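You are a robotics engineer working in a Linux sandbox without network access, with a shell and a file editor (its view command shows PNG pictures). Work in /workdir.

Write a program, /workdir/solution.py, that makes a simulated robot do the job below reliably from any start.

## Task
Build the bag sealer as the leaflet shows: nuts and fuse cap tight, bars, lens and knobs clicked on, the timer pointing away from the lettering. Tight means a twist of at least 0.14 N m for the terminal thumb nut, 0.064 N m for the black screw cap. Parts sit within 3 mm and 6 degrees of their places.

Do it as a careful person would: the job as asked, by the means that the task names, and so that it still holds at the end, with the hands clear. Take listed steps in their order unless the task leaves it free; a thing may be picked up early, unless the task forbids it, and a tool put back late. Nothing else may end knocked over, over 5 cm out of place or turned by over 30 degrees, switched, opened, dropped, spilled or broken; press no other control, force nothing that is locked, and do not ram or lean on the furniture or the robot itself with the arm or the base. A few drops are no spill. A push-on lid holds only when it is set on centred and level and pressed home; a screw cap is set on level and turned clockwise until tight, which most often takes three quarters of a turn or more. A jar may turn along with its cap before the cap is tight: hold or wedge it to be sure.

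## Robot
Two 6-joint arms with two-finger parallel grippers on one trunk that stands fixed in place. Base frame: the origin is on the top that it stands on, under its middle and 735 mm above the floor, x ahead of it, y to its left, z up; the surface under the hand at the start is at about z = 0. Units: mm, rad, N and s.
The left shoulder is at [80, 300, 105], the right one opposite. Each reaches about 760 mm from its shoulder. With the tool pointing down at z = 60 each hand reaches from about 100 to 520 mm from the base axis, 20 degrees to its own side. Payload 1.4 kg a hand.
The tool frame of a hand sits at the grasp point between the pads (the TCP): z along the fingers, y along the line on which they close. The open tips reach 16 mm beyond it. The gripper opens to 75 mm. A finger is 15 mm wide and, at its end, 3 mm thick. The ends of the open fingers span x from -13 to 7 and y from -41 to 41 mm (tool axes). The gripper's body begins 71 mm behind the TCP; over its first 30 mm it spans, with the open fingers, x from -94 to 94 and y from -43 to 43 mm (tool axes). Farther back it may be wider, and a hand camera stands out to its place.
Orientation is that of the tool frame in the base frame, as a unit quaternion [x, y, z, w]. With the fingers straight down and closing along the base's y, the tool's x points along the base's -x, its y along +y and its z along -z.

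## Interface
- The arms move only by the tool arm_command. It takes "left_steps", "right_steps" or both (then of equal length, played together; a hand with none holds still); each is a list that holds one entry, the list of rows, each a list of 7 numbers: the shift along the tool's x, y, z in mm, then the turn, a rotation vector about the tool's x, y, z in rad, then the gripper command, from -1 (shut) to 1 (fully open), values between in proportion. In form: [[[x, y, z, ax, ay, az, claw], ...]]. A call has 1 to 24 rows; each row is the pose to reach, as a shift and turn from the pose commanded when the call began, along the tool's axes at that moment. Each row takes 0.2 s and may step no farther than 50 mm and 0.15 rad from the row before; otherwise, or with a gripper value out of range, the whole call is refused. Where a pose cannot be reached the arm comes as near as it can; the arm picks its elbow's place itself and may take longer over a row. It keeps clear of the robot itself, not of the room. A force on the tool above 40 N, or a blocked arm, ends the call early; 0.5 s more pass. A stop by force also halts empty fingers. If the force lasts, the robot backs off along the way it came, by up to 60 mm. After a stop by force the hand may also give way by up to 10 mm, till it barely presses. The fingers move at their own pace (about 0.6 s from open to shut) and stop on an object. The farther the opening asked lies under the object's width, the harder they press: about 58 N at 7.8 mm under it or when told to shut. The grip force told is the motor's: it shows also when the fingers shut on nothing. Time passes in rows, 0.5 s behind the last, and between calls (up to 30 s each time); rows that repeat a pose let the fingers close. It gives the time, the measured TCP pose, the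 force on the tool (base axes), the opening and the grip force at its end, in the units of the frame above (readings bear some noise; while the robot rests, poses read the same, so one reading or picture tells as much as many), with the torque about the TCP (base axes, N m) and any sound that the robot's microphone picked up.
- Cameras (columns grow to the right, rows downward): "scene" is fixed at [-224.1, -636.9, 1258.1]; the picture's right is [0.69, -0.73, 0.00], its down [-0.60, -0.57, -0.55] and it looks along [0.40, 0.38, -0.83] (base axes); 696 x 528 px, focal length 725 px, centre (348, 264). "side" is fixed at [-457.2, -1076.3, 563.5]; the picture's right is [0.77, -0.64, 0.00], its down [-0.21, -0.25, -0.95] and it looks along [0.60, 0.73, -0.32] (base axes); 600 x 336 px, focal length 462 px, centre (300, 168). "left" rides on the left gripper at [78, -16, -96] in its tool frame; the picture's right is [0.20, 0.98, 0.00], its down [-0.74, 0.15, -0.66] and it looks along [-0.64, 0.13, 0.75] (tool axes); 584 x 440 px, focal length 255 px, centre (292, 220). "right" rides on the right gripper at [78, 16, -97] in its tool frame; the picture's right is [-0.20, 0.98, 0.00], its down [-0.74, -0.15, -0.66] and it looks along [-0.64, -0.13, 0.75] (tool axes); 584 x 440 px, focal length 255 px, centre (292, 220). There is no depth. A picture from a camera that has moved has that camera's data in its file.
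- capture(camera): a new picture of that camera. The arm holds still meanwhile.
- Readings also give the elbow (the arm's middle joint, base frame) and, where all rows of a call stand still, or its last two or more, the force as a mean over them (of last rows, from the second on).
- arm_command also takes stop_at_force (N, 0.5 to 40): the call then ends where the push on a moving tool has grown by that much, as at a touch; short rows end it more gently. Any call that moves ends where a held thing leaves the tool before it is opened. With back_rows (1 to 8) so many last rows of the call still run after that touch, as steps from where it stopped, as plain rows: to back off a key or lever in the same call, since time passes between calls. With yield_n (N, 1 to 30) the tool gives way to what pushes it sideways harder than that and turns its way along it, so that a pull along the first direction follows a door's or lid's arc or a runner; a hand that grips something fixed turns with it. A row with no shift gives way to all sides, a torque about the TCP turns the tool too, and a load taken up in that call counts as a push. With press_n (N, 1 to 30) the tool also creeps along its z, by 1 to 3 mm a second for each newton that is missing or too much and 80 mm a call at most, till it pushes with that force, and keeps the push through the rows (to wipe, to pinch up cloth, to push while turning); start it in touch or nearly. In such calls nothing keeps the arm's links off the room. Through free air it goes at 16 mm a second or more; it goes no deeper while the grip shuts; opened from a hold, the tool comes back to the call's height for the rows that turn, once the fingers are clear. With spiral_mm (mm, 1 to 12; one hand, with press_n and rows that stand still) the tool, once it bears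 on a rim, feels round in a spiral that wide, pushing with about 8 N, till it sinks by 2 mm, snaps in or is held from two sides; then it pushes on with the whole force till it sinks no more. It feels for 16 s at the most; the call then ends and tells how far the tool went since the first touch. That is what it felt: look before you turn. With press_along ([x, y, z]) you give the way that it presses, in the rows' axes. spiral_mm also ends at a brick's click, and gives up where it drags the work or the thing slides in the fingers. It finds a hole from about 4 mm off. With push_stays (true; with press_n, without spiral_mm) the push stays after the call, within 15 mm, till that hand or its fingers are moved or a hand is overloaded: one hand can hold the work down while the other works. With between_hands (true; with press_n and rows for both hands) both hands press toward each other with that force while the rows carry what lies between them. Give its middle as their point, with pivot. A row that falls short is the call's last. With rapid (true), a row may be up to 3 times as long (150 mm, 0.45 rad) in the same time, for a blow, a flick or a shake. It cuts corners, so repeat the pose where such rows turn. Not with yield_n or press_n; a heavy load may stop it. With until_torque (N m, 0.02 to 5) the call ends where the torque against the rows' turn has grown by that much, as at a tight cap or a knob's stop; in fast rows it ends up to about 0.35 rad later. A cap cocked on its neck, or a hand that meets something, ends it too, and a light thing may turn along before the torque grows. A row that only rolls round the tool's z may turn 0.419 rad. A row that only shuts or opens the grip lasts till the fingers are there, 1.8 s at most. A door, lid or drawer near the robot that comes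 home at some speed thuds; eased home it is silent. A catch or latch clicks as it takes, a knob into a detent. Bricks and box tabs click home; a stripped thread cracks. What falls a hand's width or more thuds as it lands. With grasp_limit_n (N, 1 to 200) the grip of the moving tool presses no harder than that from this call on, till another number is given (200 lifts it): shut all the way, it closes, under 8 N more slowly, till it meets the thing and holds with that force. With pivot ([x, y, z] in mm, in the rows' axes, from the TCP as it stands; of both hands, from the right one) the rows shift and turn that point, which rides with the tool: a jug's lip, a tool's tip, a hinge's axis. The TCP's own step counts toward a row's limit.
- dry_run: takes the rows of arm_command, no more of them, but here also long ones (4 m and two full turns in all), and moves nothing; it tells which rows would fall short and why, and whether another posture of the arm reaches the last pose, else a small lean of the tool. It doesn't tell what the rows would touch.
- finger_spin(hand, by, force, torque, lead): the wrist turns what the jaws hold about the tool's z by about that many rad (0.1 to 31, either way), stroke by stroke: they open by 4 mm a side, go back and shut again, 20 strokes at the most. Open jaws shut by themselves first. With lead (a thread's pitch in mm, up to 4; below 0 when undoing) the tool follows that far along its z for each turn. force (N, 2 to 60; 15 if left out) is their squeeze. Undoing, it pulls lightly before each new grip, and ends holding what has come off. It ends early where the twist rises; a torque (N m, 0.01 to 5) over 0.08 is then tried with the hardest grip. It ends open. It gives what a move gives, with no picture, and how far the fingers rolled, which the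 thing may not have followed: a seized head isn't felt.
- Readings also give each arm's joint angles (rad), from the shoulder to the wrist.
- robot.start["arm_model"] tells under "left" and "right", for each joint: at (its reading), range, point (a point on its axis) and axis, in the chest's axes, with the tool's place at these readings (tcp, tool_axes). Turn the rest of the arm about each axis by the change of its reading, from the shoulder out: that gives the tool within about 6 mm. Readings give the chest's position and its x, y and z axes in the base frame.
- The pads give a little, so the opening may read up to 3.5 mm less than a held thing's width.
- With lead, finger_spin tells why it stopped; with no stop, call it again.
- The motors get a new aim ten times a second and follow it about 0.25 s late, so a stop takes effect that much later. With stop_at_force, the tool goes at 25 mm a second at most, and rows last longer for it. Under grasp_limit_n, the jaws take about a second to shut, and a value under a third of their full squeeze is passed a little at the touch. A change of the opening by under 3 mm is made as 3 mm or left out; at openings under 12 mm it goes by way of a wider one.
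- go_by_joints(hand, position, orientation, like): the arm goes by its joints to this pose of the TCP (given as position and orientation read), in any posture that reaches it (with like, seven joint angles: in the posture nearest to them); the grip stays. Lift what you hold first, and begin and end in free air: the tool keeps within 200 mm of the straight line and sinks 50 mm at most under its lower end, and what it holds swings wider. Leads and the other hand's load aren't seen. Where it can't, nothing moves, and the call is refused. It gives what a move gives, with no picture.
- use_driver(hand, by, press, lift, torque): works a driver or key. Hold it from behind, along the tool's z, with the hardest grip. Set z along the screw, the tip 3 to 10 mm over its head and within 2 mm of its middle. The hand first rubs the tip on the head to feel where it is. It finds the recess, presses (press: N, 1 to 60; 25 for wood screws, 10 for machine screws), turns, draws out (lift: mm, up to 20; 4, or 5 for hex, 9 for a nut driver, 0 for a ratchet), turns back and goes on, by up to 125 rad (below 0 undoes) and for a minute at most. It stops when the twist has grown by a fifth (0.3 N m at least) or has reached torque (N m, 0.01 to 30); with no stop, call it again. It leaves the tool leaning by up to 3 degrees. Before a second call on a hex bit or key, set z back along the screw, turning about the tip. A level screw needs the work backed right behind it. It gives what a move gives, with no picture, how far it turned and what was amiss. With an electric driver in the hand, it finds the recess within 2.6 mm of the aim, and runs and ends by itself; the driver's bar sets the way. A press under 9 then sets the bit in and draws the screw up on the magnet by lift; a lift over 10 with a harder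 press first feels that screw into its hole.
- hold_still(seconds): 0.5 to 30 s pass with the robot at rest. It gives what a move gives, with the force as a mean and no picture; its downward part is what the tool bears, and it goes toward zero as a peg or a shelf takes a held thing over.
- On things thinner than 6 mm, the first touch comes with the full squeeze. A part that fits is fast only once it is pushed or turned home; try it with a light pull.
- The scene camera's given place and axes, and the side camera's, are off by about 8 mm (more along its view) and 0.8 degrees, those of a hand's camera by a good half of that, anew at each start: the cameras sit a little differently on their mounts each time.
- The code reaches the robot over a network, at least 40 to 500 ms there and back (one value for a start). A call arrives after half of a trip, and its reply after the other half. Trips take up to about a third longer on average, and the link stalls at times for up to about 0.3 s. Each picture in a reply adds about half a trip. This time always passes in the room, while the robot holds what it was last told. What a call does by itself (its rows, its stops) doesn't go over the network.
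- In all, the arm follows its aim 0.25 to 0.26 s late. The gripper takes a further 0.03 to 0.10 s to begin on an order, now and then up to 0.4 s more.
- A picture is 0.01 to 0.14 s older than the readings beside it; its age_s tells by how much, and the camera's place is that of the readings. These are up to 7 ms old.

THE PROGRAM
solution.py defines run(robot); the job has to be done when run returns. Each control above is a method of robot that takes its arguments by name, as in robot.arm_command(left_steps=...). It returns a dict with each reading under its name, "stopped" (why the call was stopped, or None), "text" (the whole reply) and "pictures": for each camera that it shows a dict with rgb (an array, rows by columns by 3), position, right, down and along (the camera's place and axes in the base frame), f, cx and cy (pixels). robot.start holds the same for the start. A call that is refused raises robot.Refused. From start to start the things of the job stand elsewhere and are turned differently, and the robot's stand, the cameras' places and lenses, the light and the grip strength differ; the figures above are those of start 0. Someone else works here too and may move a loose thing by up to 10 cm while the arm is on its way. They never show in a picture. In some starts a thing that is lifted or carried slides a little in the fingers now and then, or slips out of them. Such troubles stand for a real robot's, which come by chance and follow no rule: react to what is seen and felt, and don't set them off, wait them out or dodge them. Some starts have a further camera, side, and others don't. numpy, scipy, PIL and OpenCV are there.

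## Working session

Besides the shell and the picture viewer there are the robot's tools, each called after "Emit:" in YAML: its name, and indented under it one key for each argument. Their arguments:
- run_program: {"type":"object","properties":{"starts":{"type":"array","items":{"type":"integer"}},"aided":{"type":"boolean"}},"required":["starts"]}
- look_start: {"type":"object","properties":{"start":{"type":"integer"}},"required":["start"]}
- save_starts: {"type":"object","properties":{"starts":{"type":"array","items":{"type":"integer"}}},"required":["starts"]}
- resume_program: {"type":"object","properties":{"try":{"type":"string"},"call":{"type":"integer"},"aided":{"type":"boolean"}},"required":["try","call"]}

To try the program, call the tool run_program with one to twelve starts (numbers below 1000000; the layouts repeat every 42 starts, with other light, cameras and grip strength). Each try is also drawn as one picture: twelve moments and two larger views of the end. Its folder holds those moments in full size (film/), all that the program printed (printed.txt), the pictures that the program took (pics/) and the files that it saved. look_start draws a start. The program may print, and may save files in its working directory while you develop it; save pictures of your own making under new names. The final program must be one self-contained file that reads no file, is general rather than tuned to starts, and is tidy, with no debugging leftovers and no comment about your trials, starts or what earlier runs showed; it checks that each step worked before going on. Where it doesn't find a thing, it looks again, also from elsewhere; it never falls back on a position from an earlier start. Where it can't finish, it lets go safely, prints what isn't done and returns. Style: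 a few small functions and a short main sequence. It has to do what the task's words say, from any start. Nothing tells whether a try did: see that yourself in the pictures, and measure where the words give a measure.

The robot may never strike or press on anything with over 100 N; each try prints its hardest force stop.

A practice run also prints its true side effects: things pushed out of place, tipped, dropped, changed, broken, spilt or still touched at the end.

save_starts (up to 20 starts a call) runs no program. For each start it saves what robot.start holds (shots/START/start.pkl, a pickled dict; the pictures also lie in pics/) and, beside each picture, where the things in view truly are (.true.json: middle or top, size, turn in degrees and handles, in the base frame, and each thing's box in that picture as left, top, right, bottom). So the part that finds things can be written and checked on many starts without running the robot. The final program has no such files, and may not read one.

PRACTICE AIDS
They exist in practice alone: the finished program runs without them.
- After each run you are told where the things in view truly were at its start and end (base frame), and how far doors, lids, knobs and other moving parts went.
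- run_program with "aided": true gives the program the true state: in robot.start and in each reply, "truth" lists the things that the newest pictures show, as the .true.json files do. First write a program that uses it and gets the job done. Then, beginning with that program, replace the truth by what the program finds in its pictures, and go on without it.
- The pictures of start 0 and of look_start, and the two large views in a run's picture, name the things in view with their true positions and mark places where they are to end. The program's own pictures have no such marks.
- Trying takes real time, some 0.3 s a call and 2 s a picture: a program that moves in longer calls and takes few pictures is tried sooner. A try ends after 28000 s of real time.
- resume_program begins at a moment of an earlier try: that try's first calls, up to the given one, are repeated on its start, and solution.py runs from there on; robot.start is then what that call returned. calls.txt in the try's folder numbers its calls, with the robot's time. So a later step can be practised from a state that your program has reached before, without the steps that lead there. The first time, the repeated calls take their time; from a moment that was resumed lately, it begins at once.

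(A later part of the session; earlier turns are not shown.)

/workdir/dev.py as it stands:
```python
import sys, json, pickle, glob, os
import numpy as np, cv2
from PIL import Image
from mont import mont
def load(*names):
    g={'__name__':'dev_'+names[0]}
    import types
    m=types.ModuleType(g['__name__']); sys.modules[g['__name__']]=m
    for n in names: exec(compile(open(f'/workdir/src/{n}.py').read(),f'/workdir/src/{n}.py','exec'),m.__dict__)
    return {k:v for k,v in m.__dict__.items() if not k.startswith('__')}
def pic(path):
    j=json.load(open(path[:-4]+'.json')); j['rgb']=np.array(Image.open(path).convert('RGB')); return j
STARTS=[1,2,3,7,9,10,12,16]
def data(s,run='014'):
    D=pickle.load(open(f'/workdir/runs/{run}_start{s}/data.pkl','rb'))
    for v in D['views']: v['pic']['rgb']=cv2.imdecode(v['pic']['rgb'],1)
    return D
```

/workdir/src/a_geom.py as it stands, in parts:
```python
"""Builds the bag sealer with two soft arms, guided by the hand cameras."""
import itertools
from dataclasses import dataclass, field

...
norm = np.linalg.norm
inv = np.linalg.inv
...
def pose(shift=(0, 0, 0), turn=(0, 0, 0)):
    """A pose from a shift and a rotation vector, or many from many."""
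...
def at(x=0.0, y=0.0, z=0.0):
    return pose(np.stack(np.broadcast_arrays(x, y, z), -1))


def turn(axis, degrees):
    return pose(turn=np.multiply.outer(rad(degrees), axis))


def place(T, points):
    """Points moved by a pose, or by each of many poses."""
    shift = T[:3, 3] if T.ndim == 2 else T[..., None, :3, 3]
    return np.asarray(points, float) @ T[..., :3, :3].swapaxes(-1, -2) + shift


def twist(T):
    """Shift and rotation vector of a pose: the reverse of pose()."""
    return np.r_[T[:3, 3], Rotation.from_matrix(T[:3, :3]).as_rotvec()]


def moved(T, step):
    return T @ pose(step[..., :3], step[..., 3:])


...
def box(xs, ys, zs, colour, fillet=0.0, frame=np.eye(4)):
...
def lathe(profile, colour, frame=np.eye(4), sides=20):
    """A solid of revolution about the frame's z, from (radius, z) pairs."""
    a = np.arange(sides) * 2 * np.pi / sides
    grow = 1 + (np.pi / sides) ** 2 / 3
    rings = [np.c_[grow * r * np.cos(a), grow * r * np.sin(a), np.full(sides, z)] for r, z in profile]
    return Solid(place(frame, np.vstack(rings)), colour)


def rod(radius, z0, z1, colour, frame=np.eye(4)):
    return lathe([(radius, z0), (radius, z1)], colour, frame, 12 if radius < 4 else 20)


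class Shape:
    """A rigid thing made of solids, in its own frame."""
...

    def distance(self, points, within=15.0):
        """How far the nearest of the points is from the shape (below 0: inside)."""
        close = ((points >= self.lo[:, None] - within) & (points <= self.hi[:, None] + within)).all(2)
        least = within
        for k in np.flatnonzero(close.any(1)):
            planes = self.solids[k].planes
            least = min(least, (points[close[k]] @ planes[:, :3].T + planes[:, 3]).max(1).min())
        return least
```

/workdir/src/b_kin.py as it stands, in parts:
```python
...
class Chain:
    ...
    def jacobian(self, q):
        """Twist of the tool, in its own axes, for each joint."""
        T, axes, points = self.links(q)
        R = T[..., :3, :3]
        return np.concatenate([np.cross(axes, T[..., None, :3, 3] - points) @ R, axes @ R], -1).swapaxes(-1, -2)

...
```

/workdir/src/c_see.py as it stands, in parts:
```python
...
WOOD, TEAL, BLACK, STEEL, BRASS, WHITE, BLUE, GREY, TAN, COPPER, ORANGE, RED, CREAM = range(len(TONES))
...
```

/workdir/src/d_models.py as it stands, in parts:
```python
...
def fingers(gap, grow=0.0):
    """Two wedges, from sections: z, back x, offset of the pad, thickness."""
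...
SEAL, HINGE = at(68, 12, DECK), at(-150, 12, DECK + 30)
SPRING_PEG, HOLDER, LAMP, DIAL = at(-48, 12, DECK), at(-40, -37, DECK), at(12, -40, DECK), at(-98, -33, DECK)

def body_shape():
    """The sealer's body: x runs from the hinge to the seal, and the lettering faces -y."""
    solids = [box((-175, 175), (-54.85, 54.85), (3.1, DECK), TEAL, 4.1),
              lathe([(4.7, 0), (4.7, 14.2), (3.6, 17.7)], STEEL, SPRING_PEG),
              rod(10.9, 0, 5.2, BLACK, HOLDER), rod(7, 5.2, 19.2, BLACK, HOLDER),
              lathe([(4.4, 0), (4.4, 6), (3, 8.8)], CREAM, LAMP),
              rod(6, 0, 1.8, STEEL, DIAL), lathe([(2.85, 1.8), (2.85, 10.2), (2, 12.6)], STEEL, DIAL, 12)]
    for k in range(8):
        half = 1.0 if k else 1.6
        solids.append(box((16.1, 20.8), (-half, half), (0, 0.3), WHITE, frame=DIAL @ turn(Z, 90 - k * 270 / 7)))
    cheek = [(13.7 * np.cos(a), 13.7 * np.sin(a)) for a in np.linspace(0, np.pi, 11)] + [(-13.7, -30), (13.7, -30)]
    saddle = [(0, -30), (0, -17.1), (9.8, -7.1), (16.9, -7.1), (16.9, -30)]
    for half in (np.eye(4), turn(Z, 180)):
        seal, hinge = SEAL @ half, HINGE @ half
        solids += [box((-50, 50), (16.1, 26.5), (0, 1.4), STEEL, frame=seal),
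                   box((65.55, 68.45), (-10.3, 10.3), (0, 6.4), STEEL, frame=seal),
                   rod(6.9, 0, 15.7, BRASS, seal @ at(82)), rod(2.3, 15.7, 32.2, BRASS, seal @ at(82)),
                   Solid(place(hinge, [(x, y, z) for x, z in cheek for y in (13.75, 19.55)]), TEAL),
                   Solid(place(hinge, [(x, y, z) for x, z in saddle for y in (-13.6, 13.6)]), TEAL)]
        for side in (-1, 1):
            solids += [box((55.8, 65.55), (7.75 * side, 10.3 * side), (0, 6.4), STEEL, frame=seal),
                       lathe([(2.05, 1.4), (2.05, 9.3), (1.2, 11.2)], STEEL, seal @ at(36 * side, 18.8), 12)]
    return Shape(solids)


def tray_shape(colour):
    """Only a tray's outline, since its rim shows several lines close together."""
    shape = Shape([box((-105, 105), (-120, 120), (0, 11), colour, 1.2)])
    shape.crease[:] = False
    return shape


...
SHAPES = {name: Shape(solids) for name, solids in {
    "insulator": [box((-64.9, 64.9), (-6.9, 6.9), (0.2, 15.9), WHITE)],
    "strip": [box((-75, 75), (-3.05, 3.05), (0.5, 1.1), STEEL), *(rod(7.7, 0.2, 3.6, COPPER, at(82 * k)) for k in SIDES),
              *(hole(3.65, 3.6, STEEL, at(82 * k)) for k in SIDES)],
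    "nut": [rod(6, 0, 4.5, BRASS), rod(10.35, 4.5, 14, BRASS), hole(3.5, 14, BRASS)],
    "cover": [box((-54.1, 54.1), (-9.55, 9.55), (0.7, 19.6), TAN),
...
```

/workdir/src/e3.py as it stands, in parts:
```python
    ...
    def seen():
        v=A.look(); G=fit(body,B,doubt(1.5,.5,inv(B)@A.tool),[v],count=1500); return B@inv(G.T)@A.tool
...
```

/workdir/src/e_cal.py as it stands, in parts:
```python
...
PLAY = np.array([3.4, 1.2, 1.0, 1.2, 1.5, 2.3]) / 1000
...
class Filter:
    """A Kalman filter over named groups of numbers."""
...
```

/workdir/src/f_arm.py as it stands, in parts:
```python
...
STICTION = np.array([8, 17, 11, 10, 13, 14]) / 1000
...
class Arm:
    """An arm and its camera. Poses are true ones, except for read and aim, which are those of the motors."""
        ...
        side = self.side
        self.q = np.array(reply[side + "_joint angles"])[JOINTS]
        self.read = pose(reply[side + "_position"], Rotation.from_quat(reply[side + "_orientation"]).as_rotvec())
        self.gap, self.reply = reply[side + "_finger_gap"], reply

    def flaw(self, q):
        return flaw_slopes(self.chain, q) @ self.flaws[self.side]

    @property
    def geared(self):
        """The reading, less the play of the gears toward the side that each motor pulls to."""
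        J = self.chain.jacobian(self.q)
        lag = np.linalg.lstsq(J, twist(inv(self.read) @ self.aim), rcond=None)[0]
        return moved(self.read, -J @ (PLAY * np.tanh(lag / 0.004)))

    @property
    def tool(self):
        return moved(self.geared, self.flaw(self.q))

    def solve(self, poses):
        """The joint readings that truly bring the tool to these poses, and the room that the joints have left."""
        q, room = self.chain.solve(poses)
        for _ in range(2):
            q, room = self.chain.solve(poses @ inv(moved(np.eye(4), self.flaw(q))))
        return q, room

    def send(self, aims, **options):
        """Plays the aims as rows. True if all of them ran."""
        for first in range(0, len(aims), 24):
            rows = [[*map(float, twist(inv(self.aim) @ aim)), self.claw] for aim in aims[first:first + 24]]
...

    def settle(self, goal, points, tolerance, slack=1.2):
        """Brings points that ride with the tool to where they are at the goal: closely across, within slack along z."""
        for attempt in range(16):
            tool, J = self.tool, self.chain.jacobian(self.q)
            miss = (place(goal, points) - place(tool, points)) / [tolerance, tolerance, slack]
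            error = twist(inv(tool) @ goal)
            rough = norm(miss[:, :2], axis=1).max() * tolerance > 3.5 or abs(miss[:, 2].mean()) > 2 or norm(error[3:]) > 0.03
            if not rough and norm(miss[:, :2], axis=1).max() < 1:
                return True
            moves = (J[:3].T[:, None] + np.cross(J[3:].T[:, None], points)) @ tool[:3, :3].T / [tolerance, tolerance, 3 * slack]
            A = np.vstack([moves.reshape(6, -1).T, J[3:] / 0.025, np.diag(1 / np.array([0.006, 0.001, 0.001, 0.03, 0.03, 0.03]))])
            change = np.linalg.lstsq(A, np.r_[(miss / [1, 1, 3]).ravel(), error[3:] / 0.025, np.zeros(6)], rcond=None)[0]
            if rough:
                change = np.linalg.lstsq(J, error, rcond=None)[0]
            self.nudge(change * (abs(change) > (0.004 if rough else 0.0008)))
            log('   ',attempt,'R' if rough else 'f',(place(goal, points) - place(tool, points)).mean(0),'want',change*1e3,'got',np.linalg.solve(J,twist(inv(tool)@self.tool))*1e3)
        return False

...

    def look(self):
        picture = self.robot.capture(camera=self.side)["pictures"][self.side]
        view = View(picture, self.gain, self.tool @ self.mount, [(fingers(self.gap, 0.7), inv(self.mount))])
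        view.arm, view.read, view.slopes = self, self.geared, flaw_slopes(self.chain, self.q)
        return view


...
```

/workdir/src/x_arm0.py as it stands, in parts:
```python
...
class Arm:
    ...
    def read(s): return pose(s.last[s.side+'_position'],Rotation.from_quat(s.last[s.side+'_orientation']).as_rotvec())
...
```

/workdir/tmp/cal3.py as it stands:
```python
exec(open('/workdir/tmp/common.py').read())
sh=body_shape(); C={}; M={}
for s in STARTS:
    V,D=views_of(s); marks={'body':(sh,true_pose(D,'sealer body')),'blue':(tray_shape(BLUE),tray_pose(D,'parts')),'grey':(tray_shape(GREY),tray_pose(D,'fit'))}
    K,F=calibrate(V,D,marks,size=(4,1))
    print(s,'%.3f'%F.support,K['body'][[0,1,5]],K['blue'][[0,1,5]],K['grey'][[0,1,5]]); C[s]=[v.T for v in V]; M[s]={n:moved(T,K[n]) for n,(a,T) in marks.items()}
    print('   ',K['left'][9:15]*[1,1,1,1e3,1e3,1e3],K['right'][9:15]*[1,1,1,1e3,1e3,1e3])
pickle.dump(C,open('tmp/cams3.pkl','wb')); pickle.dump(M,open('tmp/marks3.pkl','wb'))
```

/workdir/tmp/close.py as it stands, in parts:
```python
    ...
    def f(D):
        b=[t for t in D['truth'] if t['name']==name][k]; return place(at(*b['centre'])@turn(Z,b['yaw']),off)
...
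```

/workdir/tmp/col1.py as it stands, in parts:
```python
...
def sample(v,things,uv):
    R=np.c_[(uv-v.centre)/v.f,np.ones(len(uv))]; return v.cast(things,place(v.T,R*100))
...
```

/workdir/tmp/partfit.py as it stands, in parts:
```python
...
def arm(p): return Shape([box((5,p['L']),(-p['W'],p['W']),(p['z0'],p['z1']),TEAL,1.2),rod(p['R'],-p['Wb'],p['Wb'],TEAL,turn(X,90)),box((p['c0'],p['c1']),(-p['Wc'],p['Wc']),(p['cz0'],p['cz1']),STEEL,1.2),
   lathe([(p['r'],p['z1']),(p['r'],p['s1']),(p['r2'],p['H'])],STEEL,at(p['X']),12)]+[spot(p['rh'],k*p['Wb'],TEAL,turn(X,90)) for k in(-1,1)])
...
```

View /workdir/tmp/m.png

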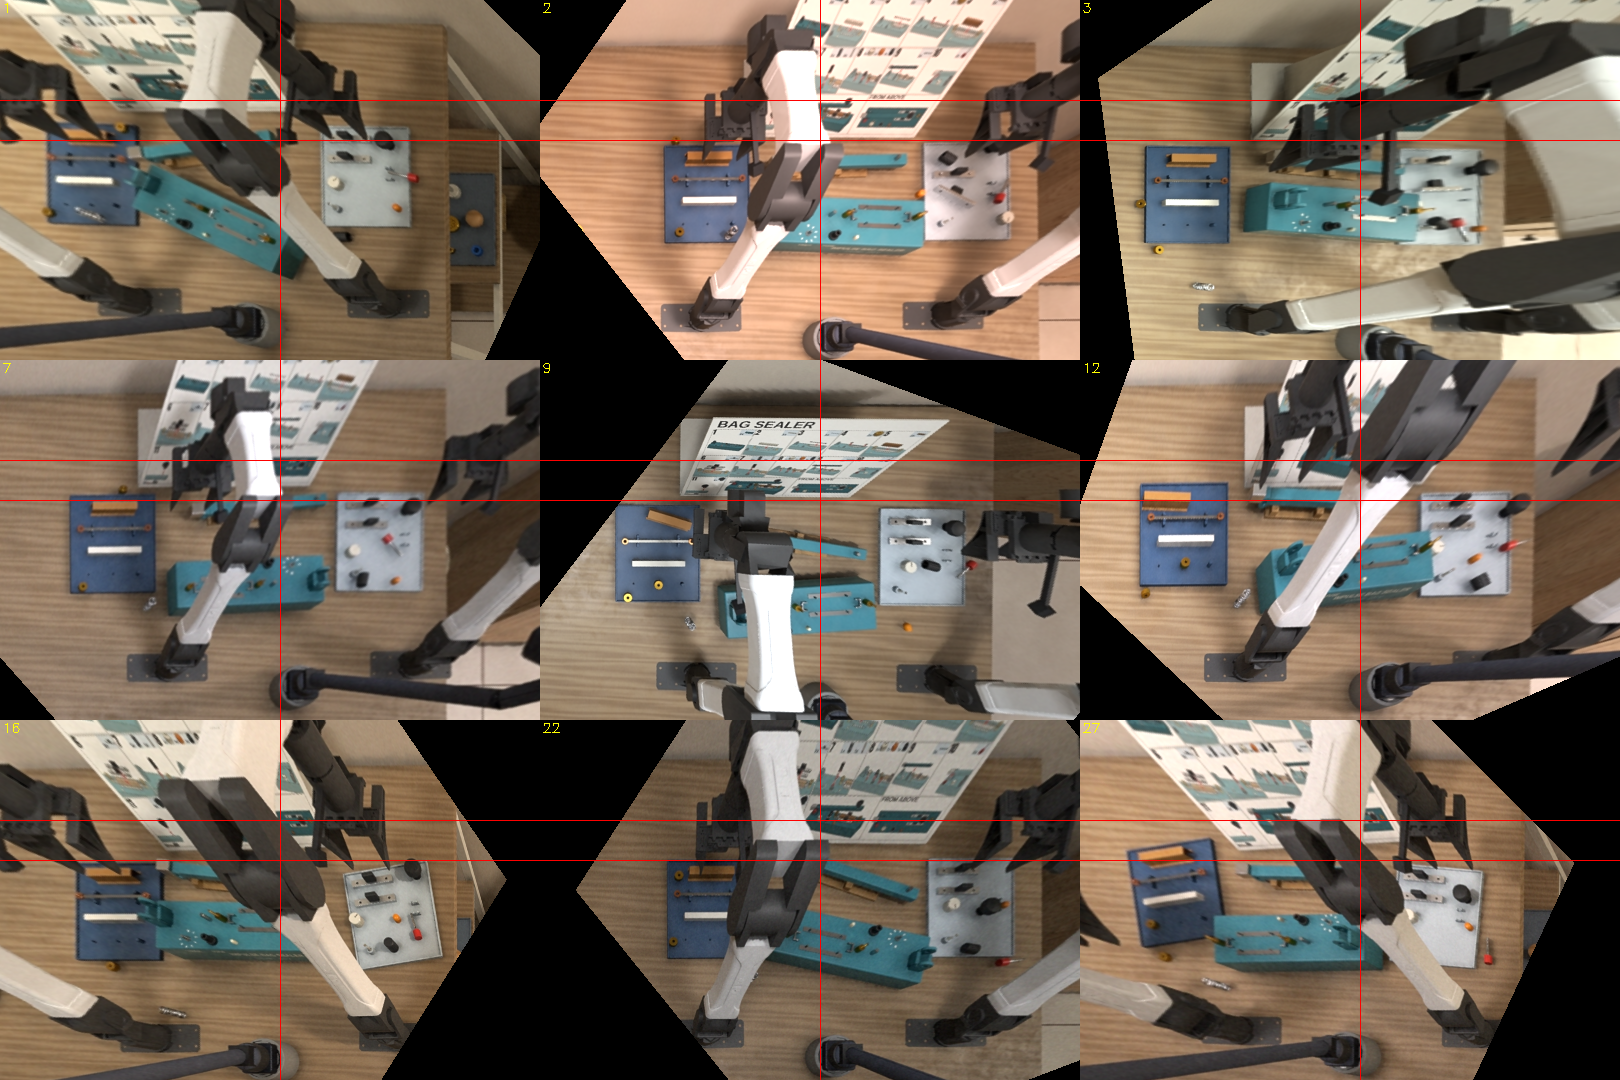

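```bash
cd /workdir && python3 - <<'EOF'
s=open('/workdir/src/f_arm.py').read()
a=s.index('    def settle('); b=s.index('    def look(self)')
s=s[:a]+'''    def settle(self, goal, points, tolerance):
        """Brings points that ride with the tool to where they are at the goal: roughly, then across z with the wrist."""
        for _ in range(14):
            tool, J = self.tool, self.chain.jacobian(self.q)
            miss, error = place(goal, points) - place(tool, points), twist(inv(tool) @ goal)
            across = norm(miss[:, :2], axis=1).max()
            if across > 3.5 or abs(miss[:, 2]).max() > 2.2 or norm(error[3:]) > 0.035:
                change = np.linalg.lstsq(J, error, rcond=None)[0]
                self.nudge(change * (abs(change) > 0.003))
            elif across > tolerance:
                moves = (J[:3, 3:].T[:, None] + np.cross(J[3:, 3:].T[:, None], points)) @ tool[:2, :3].T
                change = np.linalg.lstsq(np.vstack([moves.reshape(3, -1).T, np.diag([10, 10, 20])]),
                                         np.r_[miss[:, :2].ravel(), 0, 0, 0], rcond=None)[0]
                self.nudge(np.r_[0, 0, 0, change * (abs(change) > 0.0008)])
            else:
                return True
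        return False

    def nudge(self, change):
        """Turns the joints a little: by leading them past their friction, or for the least steps by a short kick."""
        J, before, way, lag = self.chain.jacobian(self.q), self.geared, np.sign(change), self.lag
        side, small = (change > 0).astype(int), (abs(change) < 0.006) & (change != 0)
        rest = np.where((change == 0) & (abs(lag) < 0.5 * STICTION), lag, change)
        lead = rest + ~small * way * STICTION
        kick = np.where(small, way * self.kicks[side, range(6)] + 2.5 * change, lead)
        self.send(moved(self.read, np.array([kick, lead, lead, rest, rest]) @ J.T))
        short = way * (change - np.linalg.lstsq(J, twist(inv(before) @ self.geared), rcond=None)[0])
        self.kicks[side, range(6)] += small * np.clip(1.2 * short, -0.004, 0.004)

'''+s[b:]
s=s.replace('''    @property
    def geared(self):
        """The reading, less the play of the gears toward the side that each motor pulls to."""
        J = self.chain.jacobian(self.q)
        lag = np.linalg.lstsq(J, twist(inv(self.read) @ self.aim), rcond=None)[0]
        return moved(self.read, -J @ (PLAY * np.tanh(lag / 0.004)))
''','''    @property
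    def lag(self):
        return np.linalg.lstsq(self.chain.jacobian(self.q), twist(inv(self.read) @ self.aim), rcond=None)[0]

    @property
    def geared(self):
        """The reading, less the play of the gears toward the side that each motor pulls to."""
        return moved(self.read, -self.chain.jacobian(self.q) @ (PLAY * np.tanh(self.lag / 0.004)))
''')
s=s.replace('''        q, room = self.chain.solve(poses)
        for _ in range(2):
            q, room = self.chain.solve(poses @ inv(moved(np.eye(4), self.flaw(q))))
        return q, room
''','''        q, room = self.chain.solve(poses)
        for _ in range(2):
            q, room = self.chain.solve(poses @ inv(moved(np.eye(4), self.flaw(q))))
        return q, room

    def forward(self, q):
        return moved(self.chain.forward(q), self.flaw(q))
''')
open('/workdir/src/f_arm.py','w').write(s)
s=open('/workdir/src/a_geom.py').read()
a=s.index('    def distance(self'); 
s=s[:a]+'''    def sample(self, spacing):
        """Points along the edges."""
        a, b = self.points[self.ends.T]
        counts = np.ceil(norm(b - a, axis=1) / spacing).astype(int) + 1
        points = np.vstack([np.linspace(p, q, n) for p, q, n in zip(a, b, counts)])
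        return points[np.unique(np.round(points * 2 / spacing), axis=0, return_index=True)[1]]
'''
open('/workdir/src/a_geom.py','w').write(s)
s=open('/workdir/src/d_models.py').read()
s=s.replace('''def tray_shape(colour):
    """Only a tray's outline, since its rim shows several lines close together."""
    shape = Shape([box((-105, 105), (-120, 120), (0, 11), colour, 1.2)])
    shape.crease[:] = False
    return shape
''','''def tray_outline(colour):
    """Only the outline of a tray, since its rim shows several lines close together."""
    shape = Shape([box((-105, 105), (-120, 120), (0, 11), colour, 1.2)])
    shape.crease[:] = False
    return shape


def tray_shape(colour):
    solids = [box((-104, 104), (-119, 119), (1, 6), colour)]
    for k in (-1, 1):
        solids += [box((-105, 105), (117 * k, 120 * k), (0, 11), colour), box((102 * k, 105 * k), (-120, 120), (0, 11), colour)]
    if colour == BLUE:
        solids += [box((x - 3, x + 3), (17, 47), (6, 15), BLUE) for x in (-50, 50)]
        solids += [rod(radius, 6, top, BLUE, at(x, -75)) for x, radius, top in ((-60, 1.7, 11), (0, 1.7, 11), (60, 4, 18))]
    else:
        solids += [box((50, 70), (y - 2, y + 2), (6, 15), GREY) for y in (-9, 16)] + [rod(8, 6, 14, GREY, SOCKET)]
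    return Shape(solids)
''').replace("\n\n\ndef body_shape","\nSOCKET = at(-65, -80)\n\n\ndef body_shape")
open('/workdir/src/d_models.py','w').write(s)
EOF
sed -i 's/tray_shape(/tray_outline(/g' tmp/cal3.py tmp/partfit.py
cat > src/g_plan.py <<'EOF'


# ---------------------------------------------------------------- the parts and how each may be held

@dataclass(eq=False)
class Thing:
    """Something on the table. For a part: its width in the jaws, the points to hold it by, and its symmetry."""
    name: str
    shape: Shape
    width: float = 0.0
    holds: list = ()
    turns: int = 24
    squeeze: float = 30.0
    T: np.ndarray = None
    fixed: bool = False

    def __post_init__(self):
        self.points = self.shape.sample(5)
        self.middle = (self.shape.points.min(0) + self.shape.points.max(0)) / 2
        self.long = np.ptp(self.shape.points[:, 0]) > 90
        self.symmetries = turn(Z, np.arange(self.turns) * 360 / self.turns)
        rolls = [0] if self.turns > 1 else [0, 180] if self.long else range(0, 360, 15)
        tilts = np.arange(-30, 31, 7.5) if self.name == "lever" else np.arange(-180, 180, 7.5)
        self.grips = np.array(list(itertools.product(range(len(self.holds)), rolls, tilts, (7, 11)))).reshape(-1, 4)

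    def contact(self, grip):
        return np.array(self.holds, float)[grip[..., 0].astype(int)]

    def tools(self, grip):
        """The tool's pose on the part for a grip: which hold, roll, tilt about the closing line, and how near the tips."""
        return pose(self.contact(grip)) @ turn(Z, grip[..., 1]) @ turn(Y, grip[..., 2] + 180) @ at(1, 0, -grip[..., 3])


def parts():
    along = lambda z, *xs: [(x, 0, z) for x in xs]
    table = [("insulator", 14, along(10.5, 0, -22, 22), 2, 30), ("strip", 6, along(0.8, 0, -25, 25), 2, 15),
             ("nut", 20.7, along(10, 0), 24, 30), ("nut", 20.7, along(10, 0), 24, 30),
             ("cover", 19, along(13.5, 0, -20, 20), 2, 15), ("bar", 9.4, along(25, 0), 2, 58), ("bar", 9.4, along(25, 0), 2, 58),
             ("spring", 17, along(31, 0), 24, 15), ("fuse", 6, along(27, 0), 24, 15), ("timer", 28, along(11, 0), 1, 58),
             ("lens", 15.5, along(7.5, 0), 24, 40), ("cap", 23, along(20, 0), 24, 30), ("lever", 25.4, along(3.5, 60, 40, 85), 1, 58),
             ("pin", 17.4, along(11, 0), 24, 58), ("knob", 39, along(26, 0), 24, 58)]
    return [Thing(name, SHAPES[name], *rest) for name, *rest in table]


# ---------------------------------------------------------------- free room

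BULK = Shape([*(box((-94, 94), (y, y + 21.5), (-101, -71), BLACK) for y in (-43, 0, 21.5)), box((-94, 100), (-55, 55), (-130, -101), BLACK),
              lathe([(30, -225), (62, -190), (62, -145)], BLACK, at(-44), 8)]).sample(14)


@functools.cache
def finger_points(gap):
    return fingers(gap).sample(3.5)


class Ground:
    """The heights of the things on the table, in cells of 1 mm."""
    corner, size = np.array([-150, -750]), np.array([950, 1550])

    def __init__(self, things):
        self.grown = {0: np.zeros(self.size, np.float32)}
        for thing in things:
            for solid in thing.shape.solids:
                ends = place(thing.T, solid.points)[:, :2] - self.corner
                (x0, y0), (x1, y1) = np.clip([ends.min(0) - 1, ends.max(0) + 2], 0, self.size).astype(int)
                a, b, c, d = np.float32(solid.planes @ inv(thing.T) @ at(*self.corner)).T[..., None, None]
                x, y = np.ogrid[x0:x1, y0:y1]
                level = -(a * np.float32(x) + b * np.float32(y) + d) / np.where(abs(c) < 1e-4, 1e-4, c)
                upper = c.ravel() > -1e-4
                top, cells = level[upper].min(0), self.grown[0][x0:x1, y0:y1]
                np.maximum(cells, np.where(top >= level[~upper].max(0), top, 0), out=cells)

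    def gap(self, points, margin):
        """How high the lowest of the points is over all that lies within the margin of it."""
        if margin not in self.grown:
            self.grown[margin] = cv2.dilate(self.grown[0], np.ones((2 * margin + 1,) * 2, np.uint8))
        cells = np.clip(points[..., :2] - self.corner + 0.5, 0, self.size - 1).astype(int)
        return (points[..., 2] - self.grown[margin][cells[..., 0], cells[..., 1]]).min(-1)

    def clearance(self, tools, gap, margin, load=None):
        """By how much the hand and its load keep the margin at each of the poses."""
        points = finger_points(round(gap)) if load is None else np.vstack([finger_points(round(gap)), load])
        bulk = max(margin, 7)
        return np.minimum(self.gap(place(tools, points), margin) - min(margin, 0.4 * margin + 1), self.gap(place(tools, BULK), bulk) - bulk)


# ---------------------------------------------------------------- choosing grips and ways

def effort(arm, tools, ground, width):
    """How awkward each pose is for a hand that opens round something this wide; endless where it cannot be taken."""
    lean = np.degrees(np.arccos(np.clip(-tools[..., 2, 2], -1, 1)))
    cost = (lean / 30) ** 2 + (tools[..., 2, 1] / 0.25) ** 2
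    good = (lean < 62) & (abs(tools[..., 2, 1]) < 0.6)
    if good.any():
        room = arm.chain.solve(tools[good] @ inv(moved(np.eye(4), arm.flaw(arm.chain.zero))))[1]
        cost[good] += (0.25 / np.maximum(room, 0.01)) ** 2
        good[good] = room > 0.09
    if good.any():
        tight = np.minimum(ground.clearance(tools[good], width, 1), ground.clearance(tools[good], width + 6, 1))
        cost[good] += 1.5 * (ground.clearance(tools[good], width + 12, 3) < 0) + 0.7 * (tight < 1.5)
        good[good] = tight > 0
    return np.where(good, cost, np.inf)


def options(arm, part, T, ground):
    """For each of a part's grips, the best pose of the tool on it where it lies at T, and its cost."""
    tools = (T @ part.symmetries)[None] @ part.tools(part.grips)[:, None]
    cost = effort(arm, tools, ground, part.width)
    best = np.arange(len(cost)), cost.argmin(1)
    return tools[best], cost[best] + 0.25 * (part.grips[:, 0] > 0) + 0.3 * (part.grips[:, 3] > 8)
EOF
sed -i 's/^import itertools/import functools\nimport itertools/; s/from dataclasses import dataclass, field/from dataclasses import dataclass/' src/a_geom.py
cat > tmp/offline.py <<'EOF'
import sys,time; sys.path.insert(0,'/workdir'); sys.path.insert(0,'/workdir/tmp')
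from dev import *
from lay import things as truth_of
def log(*a): print(*a)
globals().update(load('a_geom','b_kin','c_see','d_models','e_cal','f_arm','g_plan','x_truth'))
np.set_printoptions(suppress=True,linewidth=200,precision=2)
class FakeRobot:
    def __init__(s,n): s.start=pickle.load(open(f'/workdir/shots/{n}/start.pkl','rb'))
EOF
cat > src/x_truth.py <<'EOF'
NAMES={'insulator':'white insulator bar','strip':'heating strip','nut':'terminal thumb nut','cover':'brown non-stick cover','bar':'clamp bar','spring':'return spring','fuse':'fuse','timer':'white timer knob','lens':'orange lamp lens','cap':'black screw cap','lever':'sealer arm','pin':'red hinge pin','knob':'black push knob'}
def guess(part,t,sign=1):
    C=at(*t['centre'])@turn(Z,t['yaw'])
    R=turn(X,90+sign*t['tilt']) if part.name=='pin' else turn(X,sign*t['tilt'])
    return C@R@pose(-part.middle)
EOF
cat > tmp/plan1.py <<'EOF'
exec(open('/workdir/tmp/offline.py').read())
LIFT=turn(Y,-9.5)
GO={'insulator':[SEAL],'strip':[SEAL@at(0,0,22)],'nut':[SEAL@at(-82,0,26),SEAL@at(82,0,26)],'cover':[SEAL],'bar':[SEAL@at(0,18.8,1.4),SEAL@at(0,-18.8,1.4)],'spring':[SPRING_PEG],'fuse':[HOLDER@at(0,0,2)],'timer':[DIAL@at(0,0,1.8)],'lens':[LAMP],'cap':[HOLDER@at(0,0,6)],'lever':[HINGE@LIFT],'pin':[HINGE@at(0,-19.6)@turn(X,90)],'knob':[HINGE@LIFT@at(262,0,10.5)]}
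for s in map(int,sys.argv[1:]):
    t0=time.time(); R=FakeRobot(s); K=Filter(); arms=[Arm(R,a,K) for a in('left','right')]; TT=truth_of(s); P=parts(); seen={}
    for p in P:
        L=[t for t in TT if t['name']==NAMES[p.name]]; k=seen[p.name]=seen.get(p.name,-1)+1; p.k=k
        if k<len(L): p.T=guess(p,L[k])
    by={p.name:p for p in P}; b=[t for t in TT if t['name']=='sealer body'][0]; B=at(*b['centre'][:2])@turn(Z,b['yaw'])
    W=[Thing('body',body_shape(),T=B),Thing('x',Shape([rod(55,0,400,BLACK,at(30,-20)),rod(50,0,300,BLACK,at(60,300)),rod(50,0,300,BLACK,at(60,-300))]),T=np.eye(4))]
    flat=lambda T:at(*T[:2,3])@turn(Z,np.degrees(np.arctan2(T[1,0],T[0,0])))
    if by['strip'].T is not None: W.append(Thing('blue',tray_shape(BLUE),T=flat(by['strip'].T)@at(0,-32)))
    if by['fuse'].T is not None: W.append(Thing('grey',tray_shape(GREY),T=flat(by['fuse'].T)@at(65,80)))
    out=[]
    for p in P:
        goal=B@GO[p.name][p.k]
        if p.T is None: out.append(p.name[:3]+':?'); continue
        G=Ground(W+[q for q in P if q is not p and q.T is not None]); res=[]
        for A in arms:
            a=options(A,p,p.T,G)[1]; c=options(A,p,goal,G)[1]; res.append(((a+c).min(),a.min(),c.min(),p.grips[(a+c).argmin(),2]))
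        res=np.array(res); k=res[:,0].argmin(); f=lambda x:'%.0f'%x if x<99 else '-'
        out.append(p.name[:3]+':'+('LR'[k]+f(res[k,0]) if res[k,0]<9 else '(%s|%s>%s)'%(f(res[k,0]),f(res[:,1].min()),f(res[:,2].min()))))
        p.T=goal
    print(s,' '.join(out),flush=True)
print(time.time()-t0)
EOF
(python3 tmp/plan1.py $(seq 0 20) > tmp/o1.txt & python3 tmp/plan1.py $(seq 21 41) > tmp/o2.txt; wait); cat tmp/o1.txt tmp/o2.txt
```

```text
0 ins:L2 str:(-|1>3) nut:L2 nut:L6 cov:L2 bar:R4 bar:R4 spr:L1 fus:? tim:R1 len:R1 cap:(-|1>0) lev:L1 pin:R5 kno:R2
1 ins:L1 str:L4 nut:L3 nut:L3 cov:L1 bar:R4 bar:R4 spr:L1 fus:? tim:R2 len:R1 cap:(-|0>0) lev:L1 pin:R8 kno:R2
2 ins:L2 str:L6 nut:L2 nut:L4 cov:L2 bar:R4 bar:(-|->3) spr:L1 fus:? tim:R1 len:R1 cap:(-|0>0) lev:L1 pin:R5 kno:R2
3 ins:L1 str:L4 nut:L1 nut:L3 cov:L1 bar:(-|->3) bar:R5 spr:L1 fus:L2 tim:L5 len:R3 cap:L5 lev:L1 pin:R7 kno:R2
4 ins:L2 str:L6 nut:L2 nut:(-|->0) cov:L2 bar:R4 bar:R4 spr:L1 fus:? tim:R1 len:R1 cap:R6 lev:L1 pin:R5 kno:R2
5 ins:L1 str:L4 nut:L1 nut:L2 cov:L2 bar:(-|0>3) bar:(-|0>3) spr:L7 fus:L2 tim:L3 len:R7 cap:R7 lev:L1 pin:(-|3>2) kno:R2
6 ins:L1 str:L4 nut:L1 nut:L2 cov:L1 bar:R4 bar:R4 spr:L1 fus:R2 tim:R2 len:R3 cap:R1 lev:L1 pin:R6 kno:R2
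7 ins:L1 str:L4 nut:L3 nut:(-|->1) cov:L1 bar:(-|0>3) bar:(-|0>3) spr:L1 fus:? tim:R1 len:R5 cap:R8 lev:L6 pin:R1 kno:R4
8 ins:L1 str:L3 nut:(-|->0) nut:L2 cov:L1 bar:R4 bar:R4 spr:L1 fus:? tim:R2 len:R1 cap:L6 lev:L1 pin:R6 kno:R2
9 ins:L1 str:L4 nut:L3 nut:L2 cov:L1 bar:R4 bar:R4 spr:L1 fus:? tim:R2 len:(-|1>1) cap:(-|0>0) lev:L1 pin:R4 kno:R2
10 ins:L2 str:L5 nut:L4 nut:(-|->0) cov:L2 bar:(-|->3) bar:R4 spr:L1 fus:R1 tim:R3 len:(-|0>1) cap:R1 lev:L1 pin:R6 kno:R2
11 ins:L1 str:L4 nut:L1 nut:L4 cov:L2 bar:R8 bar:R5 spr:L1 fus:? tim:(-|0>0) len:L2 cap:R6 lev:L1 pin:(-|0>2) kno:R2
12 ins:L1 str:L4 nut:(-|0>0) nut:L2 cov:L1 bar:R4 bar:R4 spr:L1 fus:L2 tim:R4 len:R2 cap:R6 lev:L1 pin:R8 kno:R2
13 ins:L1 str:L4 nut:L6 nut:L2 cov:L1 bar:R4 bar:R4 spr:R5 fus:R1 tim:R2 len:R1 cap:(-|2>0) lev:L1 pin:R3 kno:R2
14 ins:L1 str:L4 nut:L1 nut:(-|->0) cov:L1 bar:R4 bar:R4 spr:L5 fus:? tim:R2 len:R1 cap:R6 lev:L1 pin:R7 kno:R2
15 ins:L2 str:(-|0>3) nut:L2 nut:(10|1>0) cov:L2 bar:R4 bar:R4 spr:L1 fus:? tim:R1 len:R1 cap:R9 lev:L1 pin:R4 kno:R2
16 ins:L2 str:L4 nut:L1 nut:L2 cov:L2 bar:R4 bar:R4 spr:R5 fus:R2 tim:R3 len:R2 cap:R1 lev:L1 pin:R8 kno:R2
17 ins:L1 str:L4 nut:L1 nut:L2 cov:L1 bar:R4 bar:R4 spr:(9|3>0) fus:R2 tim:R2 len:R1 cap:(-|1>0) lev:L1 pin:(-|->1) kno:R2
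18 ins:L1 str:L4 nut:L1 nut:L3 cov:L1 bar:R4 bar:R4 spr:R5 fus:? tim:R2 len:R1 cap:R6 lev:L1 pin:R9 kno:R2
19 ins:L2 str:L4 nut:L1 nut:L2 cov:L1 bar:R5 bar:R4 spr:L4 fus:? tim:R2 len:R2 cap:R1 lev:L1 pin:(-|->1) kno:R2
20 ins:L2 str:L8 nut:L2 nut:L6 cov:L2 bar:R4 bar:R4 spr:? fus:R1 tim:R1 len:R1 cap:R6 lev:L1 pin:(-|->1) kno:R2
1.8252630233764648
21 ins:L1 str:L4 nut:L1 nut:L3 cov:L2 bar:R5 bar:R4 spr:L1 fus:R2 tim:R4 len:R2 cap:R7 lev:L1 pin:(-|0>2) kno:R2
22 ins:L1 str:L4 nut:L2 nut:L1 cov:L1 bar:R4 bar:R4 spr:L1 fus:R1 tim:R1 len:R3 cap:(-|1>0) lev:(-|1>0) pin:(-|->1) kno:R2
23 ins:L1 str:L4 nut:L4 nut:L2 cov:L2 bar:R5 bar:R4 spr:L1 fus:? tim:R2 len:R2 cap:R1 lev:L1 pin:R5 kno:R2
24 ins:L2 str:L6 nut:L2 nut:L4 cov:L2 bar:(-|->3) bar:R4 spr:L1 fus:R1 tim:R1 len:R2 cap:(-|0>0) lev:L1 pin:(-|->2) kno:R2
25 ins:L1 str:L4 nut:(-|->0) nut:L2 cov:L2 bar:R4 bar:(-|->3) spr:R5 fus:R2 tim:R2 len:R3 cap:R5 lev:L1 pin:R5 kno:R2
26 ins:L2 str:L5 nut:L4 nut:L3 cov:L2 bar:R4 bar:R4 spr:L1 fus:R1 tim:R1 len:R1 cap:(-|0>0) lev:L2 pin:R4 kno:R2
27 ins:L1 str:L4 nut:L1 nut:L1 cov:L1 bar:(-|0>3) bar:(-|0>3) spr:L5 fus:? tim:R1 len:R5 cap:? lev:L3 pin:(-|0>1) kno:R4
28 ins:L2 str:L6 nut:L2 nut:(-|->0) cov:L2 bar:R4 bar:R4 spr:L1 fus:? tim:R1 len:R1 cap:(-|0>0) lev:L1 pin:R5 kno:R2
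29 ins:L1 str:L4 nut:(-|->0) nut:L2 cov:L1 bar:R4 bar:R4 spr:L1 fus:? tim:R2 len:R2 cap:(-|0>0) lev:L1 pin:(9|0>2) kno:R2
30 ins:L2 str:L5 nut:L2 nut:L4 cov:L2 bar:(-|->3) bar:R4 spr:L1 fus:R1 tim:R2 len:R1 cap:(-|0>0) lev:L1 pin:(-|0>1) kno:R2
31 ins:L1 str:L4 nut:(-|->0) nut:L1 cov:L1 bar:R4 bar:R4 spr:L1 fus:? tim:(-|0>0) len:R3 cap:R5 lev:L1 pin:L6 kno:R2
32 ins:L1 str:L4 nut:L6 nut:L2 cov:L1 bar:R4 bar:R4 spr:L1 fus:R2 tim:L5 len:R2 cap:R6 lev:L1 pin:(-|->2) kno:R2
33 ins:L2 str:L4 nut:L1 nut:L2 cov:L2 bar:R4 bar:R4 spr:L1 fus:R2 tim:R5 len:R1 cap:(-|->0) lev:L1 pin:R6 kno:R2
34 ins:L1 str:L4 nut:L1 nut:L4 cov:L2 bar:(-|->3) bar:R4 spr:L1 fus:R2 tim:R3 len:R1 cap:(-|0>0) lev:L1 pin:(-|0>1) kno:R2
35 ins:L1 str:L4 nut:L1 nut:(-|->0) cov:L1 bar:R4 bar:R4 spr:L8 fus:? tim:R2 len:R2 cap:R5 lev:L1 pin:(-|->3) kno:R2
36 ins:L2 str:L4 nut:L1 nut:L2 cov:L2 bar:R4 bar:R4 spr:L1 fus:R2 tim:R2 len:R1 cap:R1 lev:L1 pin:R5 kno:R2
37 ins:L1 str:L4 nut:L3 nut:L2 cov:L1 bar:R4 bar:R4 spr:L1 fus:? tim:R2 len:R2 cap:R7 lev:L1 pin:(11|1>3) kno:R2
38 ins:L3 str:(-|0>3) nut:L2 nut:L4 cov:L2 bar:R4 bar:R4 spr:L3 fus:R1 tim:R2 len:R1 cap:R1 lev:L2 pin:(-|3>2) kno:R2
39 ins:L2 str:(-|0>3) nut:L2 nut:(-|3>0) cov:L2 bar:R4 bar:R4 spr:L5 fus:R1 tim:R1 len:R1 cap:(-|0>0) lev:L1 pin:R5 kno:R2
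40 ins:L3 str:(-|0>3) nut:L2 nut:L7 cov:L2 bar:R4 bar:R4 spr:L1 fus:R1 tim:R1 len:R1 cap:R5 lev:R2 pin:(-|->2) kno:R2
41 ins:L1 str:L4 nut:L1 nut:L4 cov:L1 bar:R5 bar:R4 spr:L4 fus:R2 tim:R3 len:(-|->1) cap:R7 lev:L1 pin:(-|->1) kno:R2
1.8966479301452637
```

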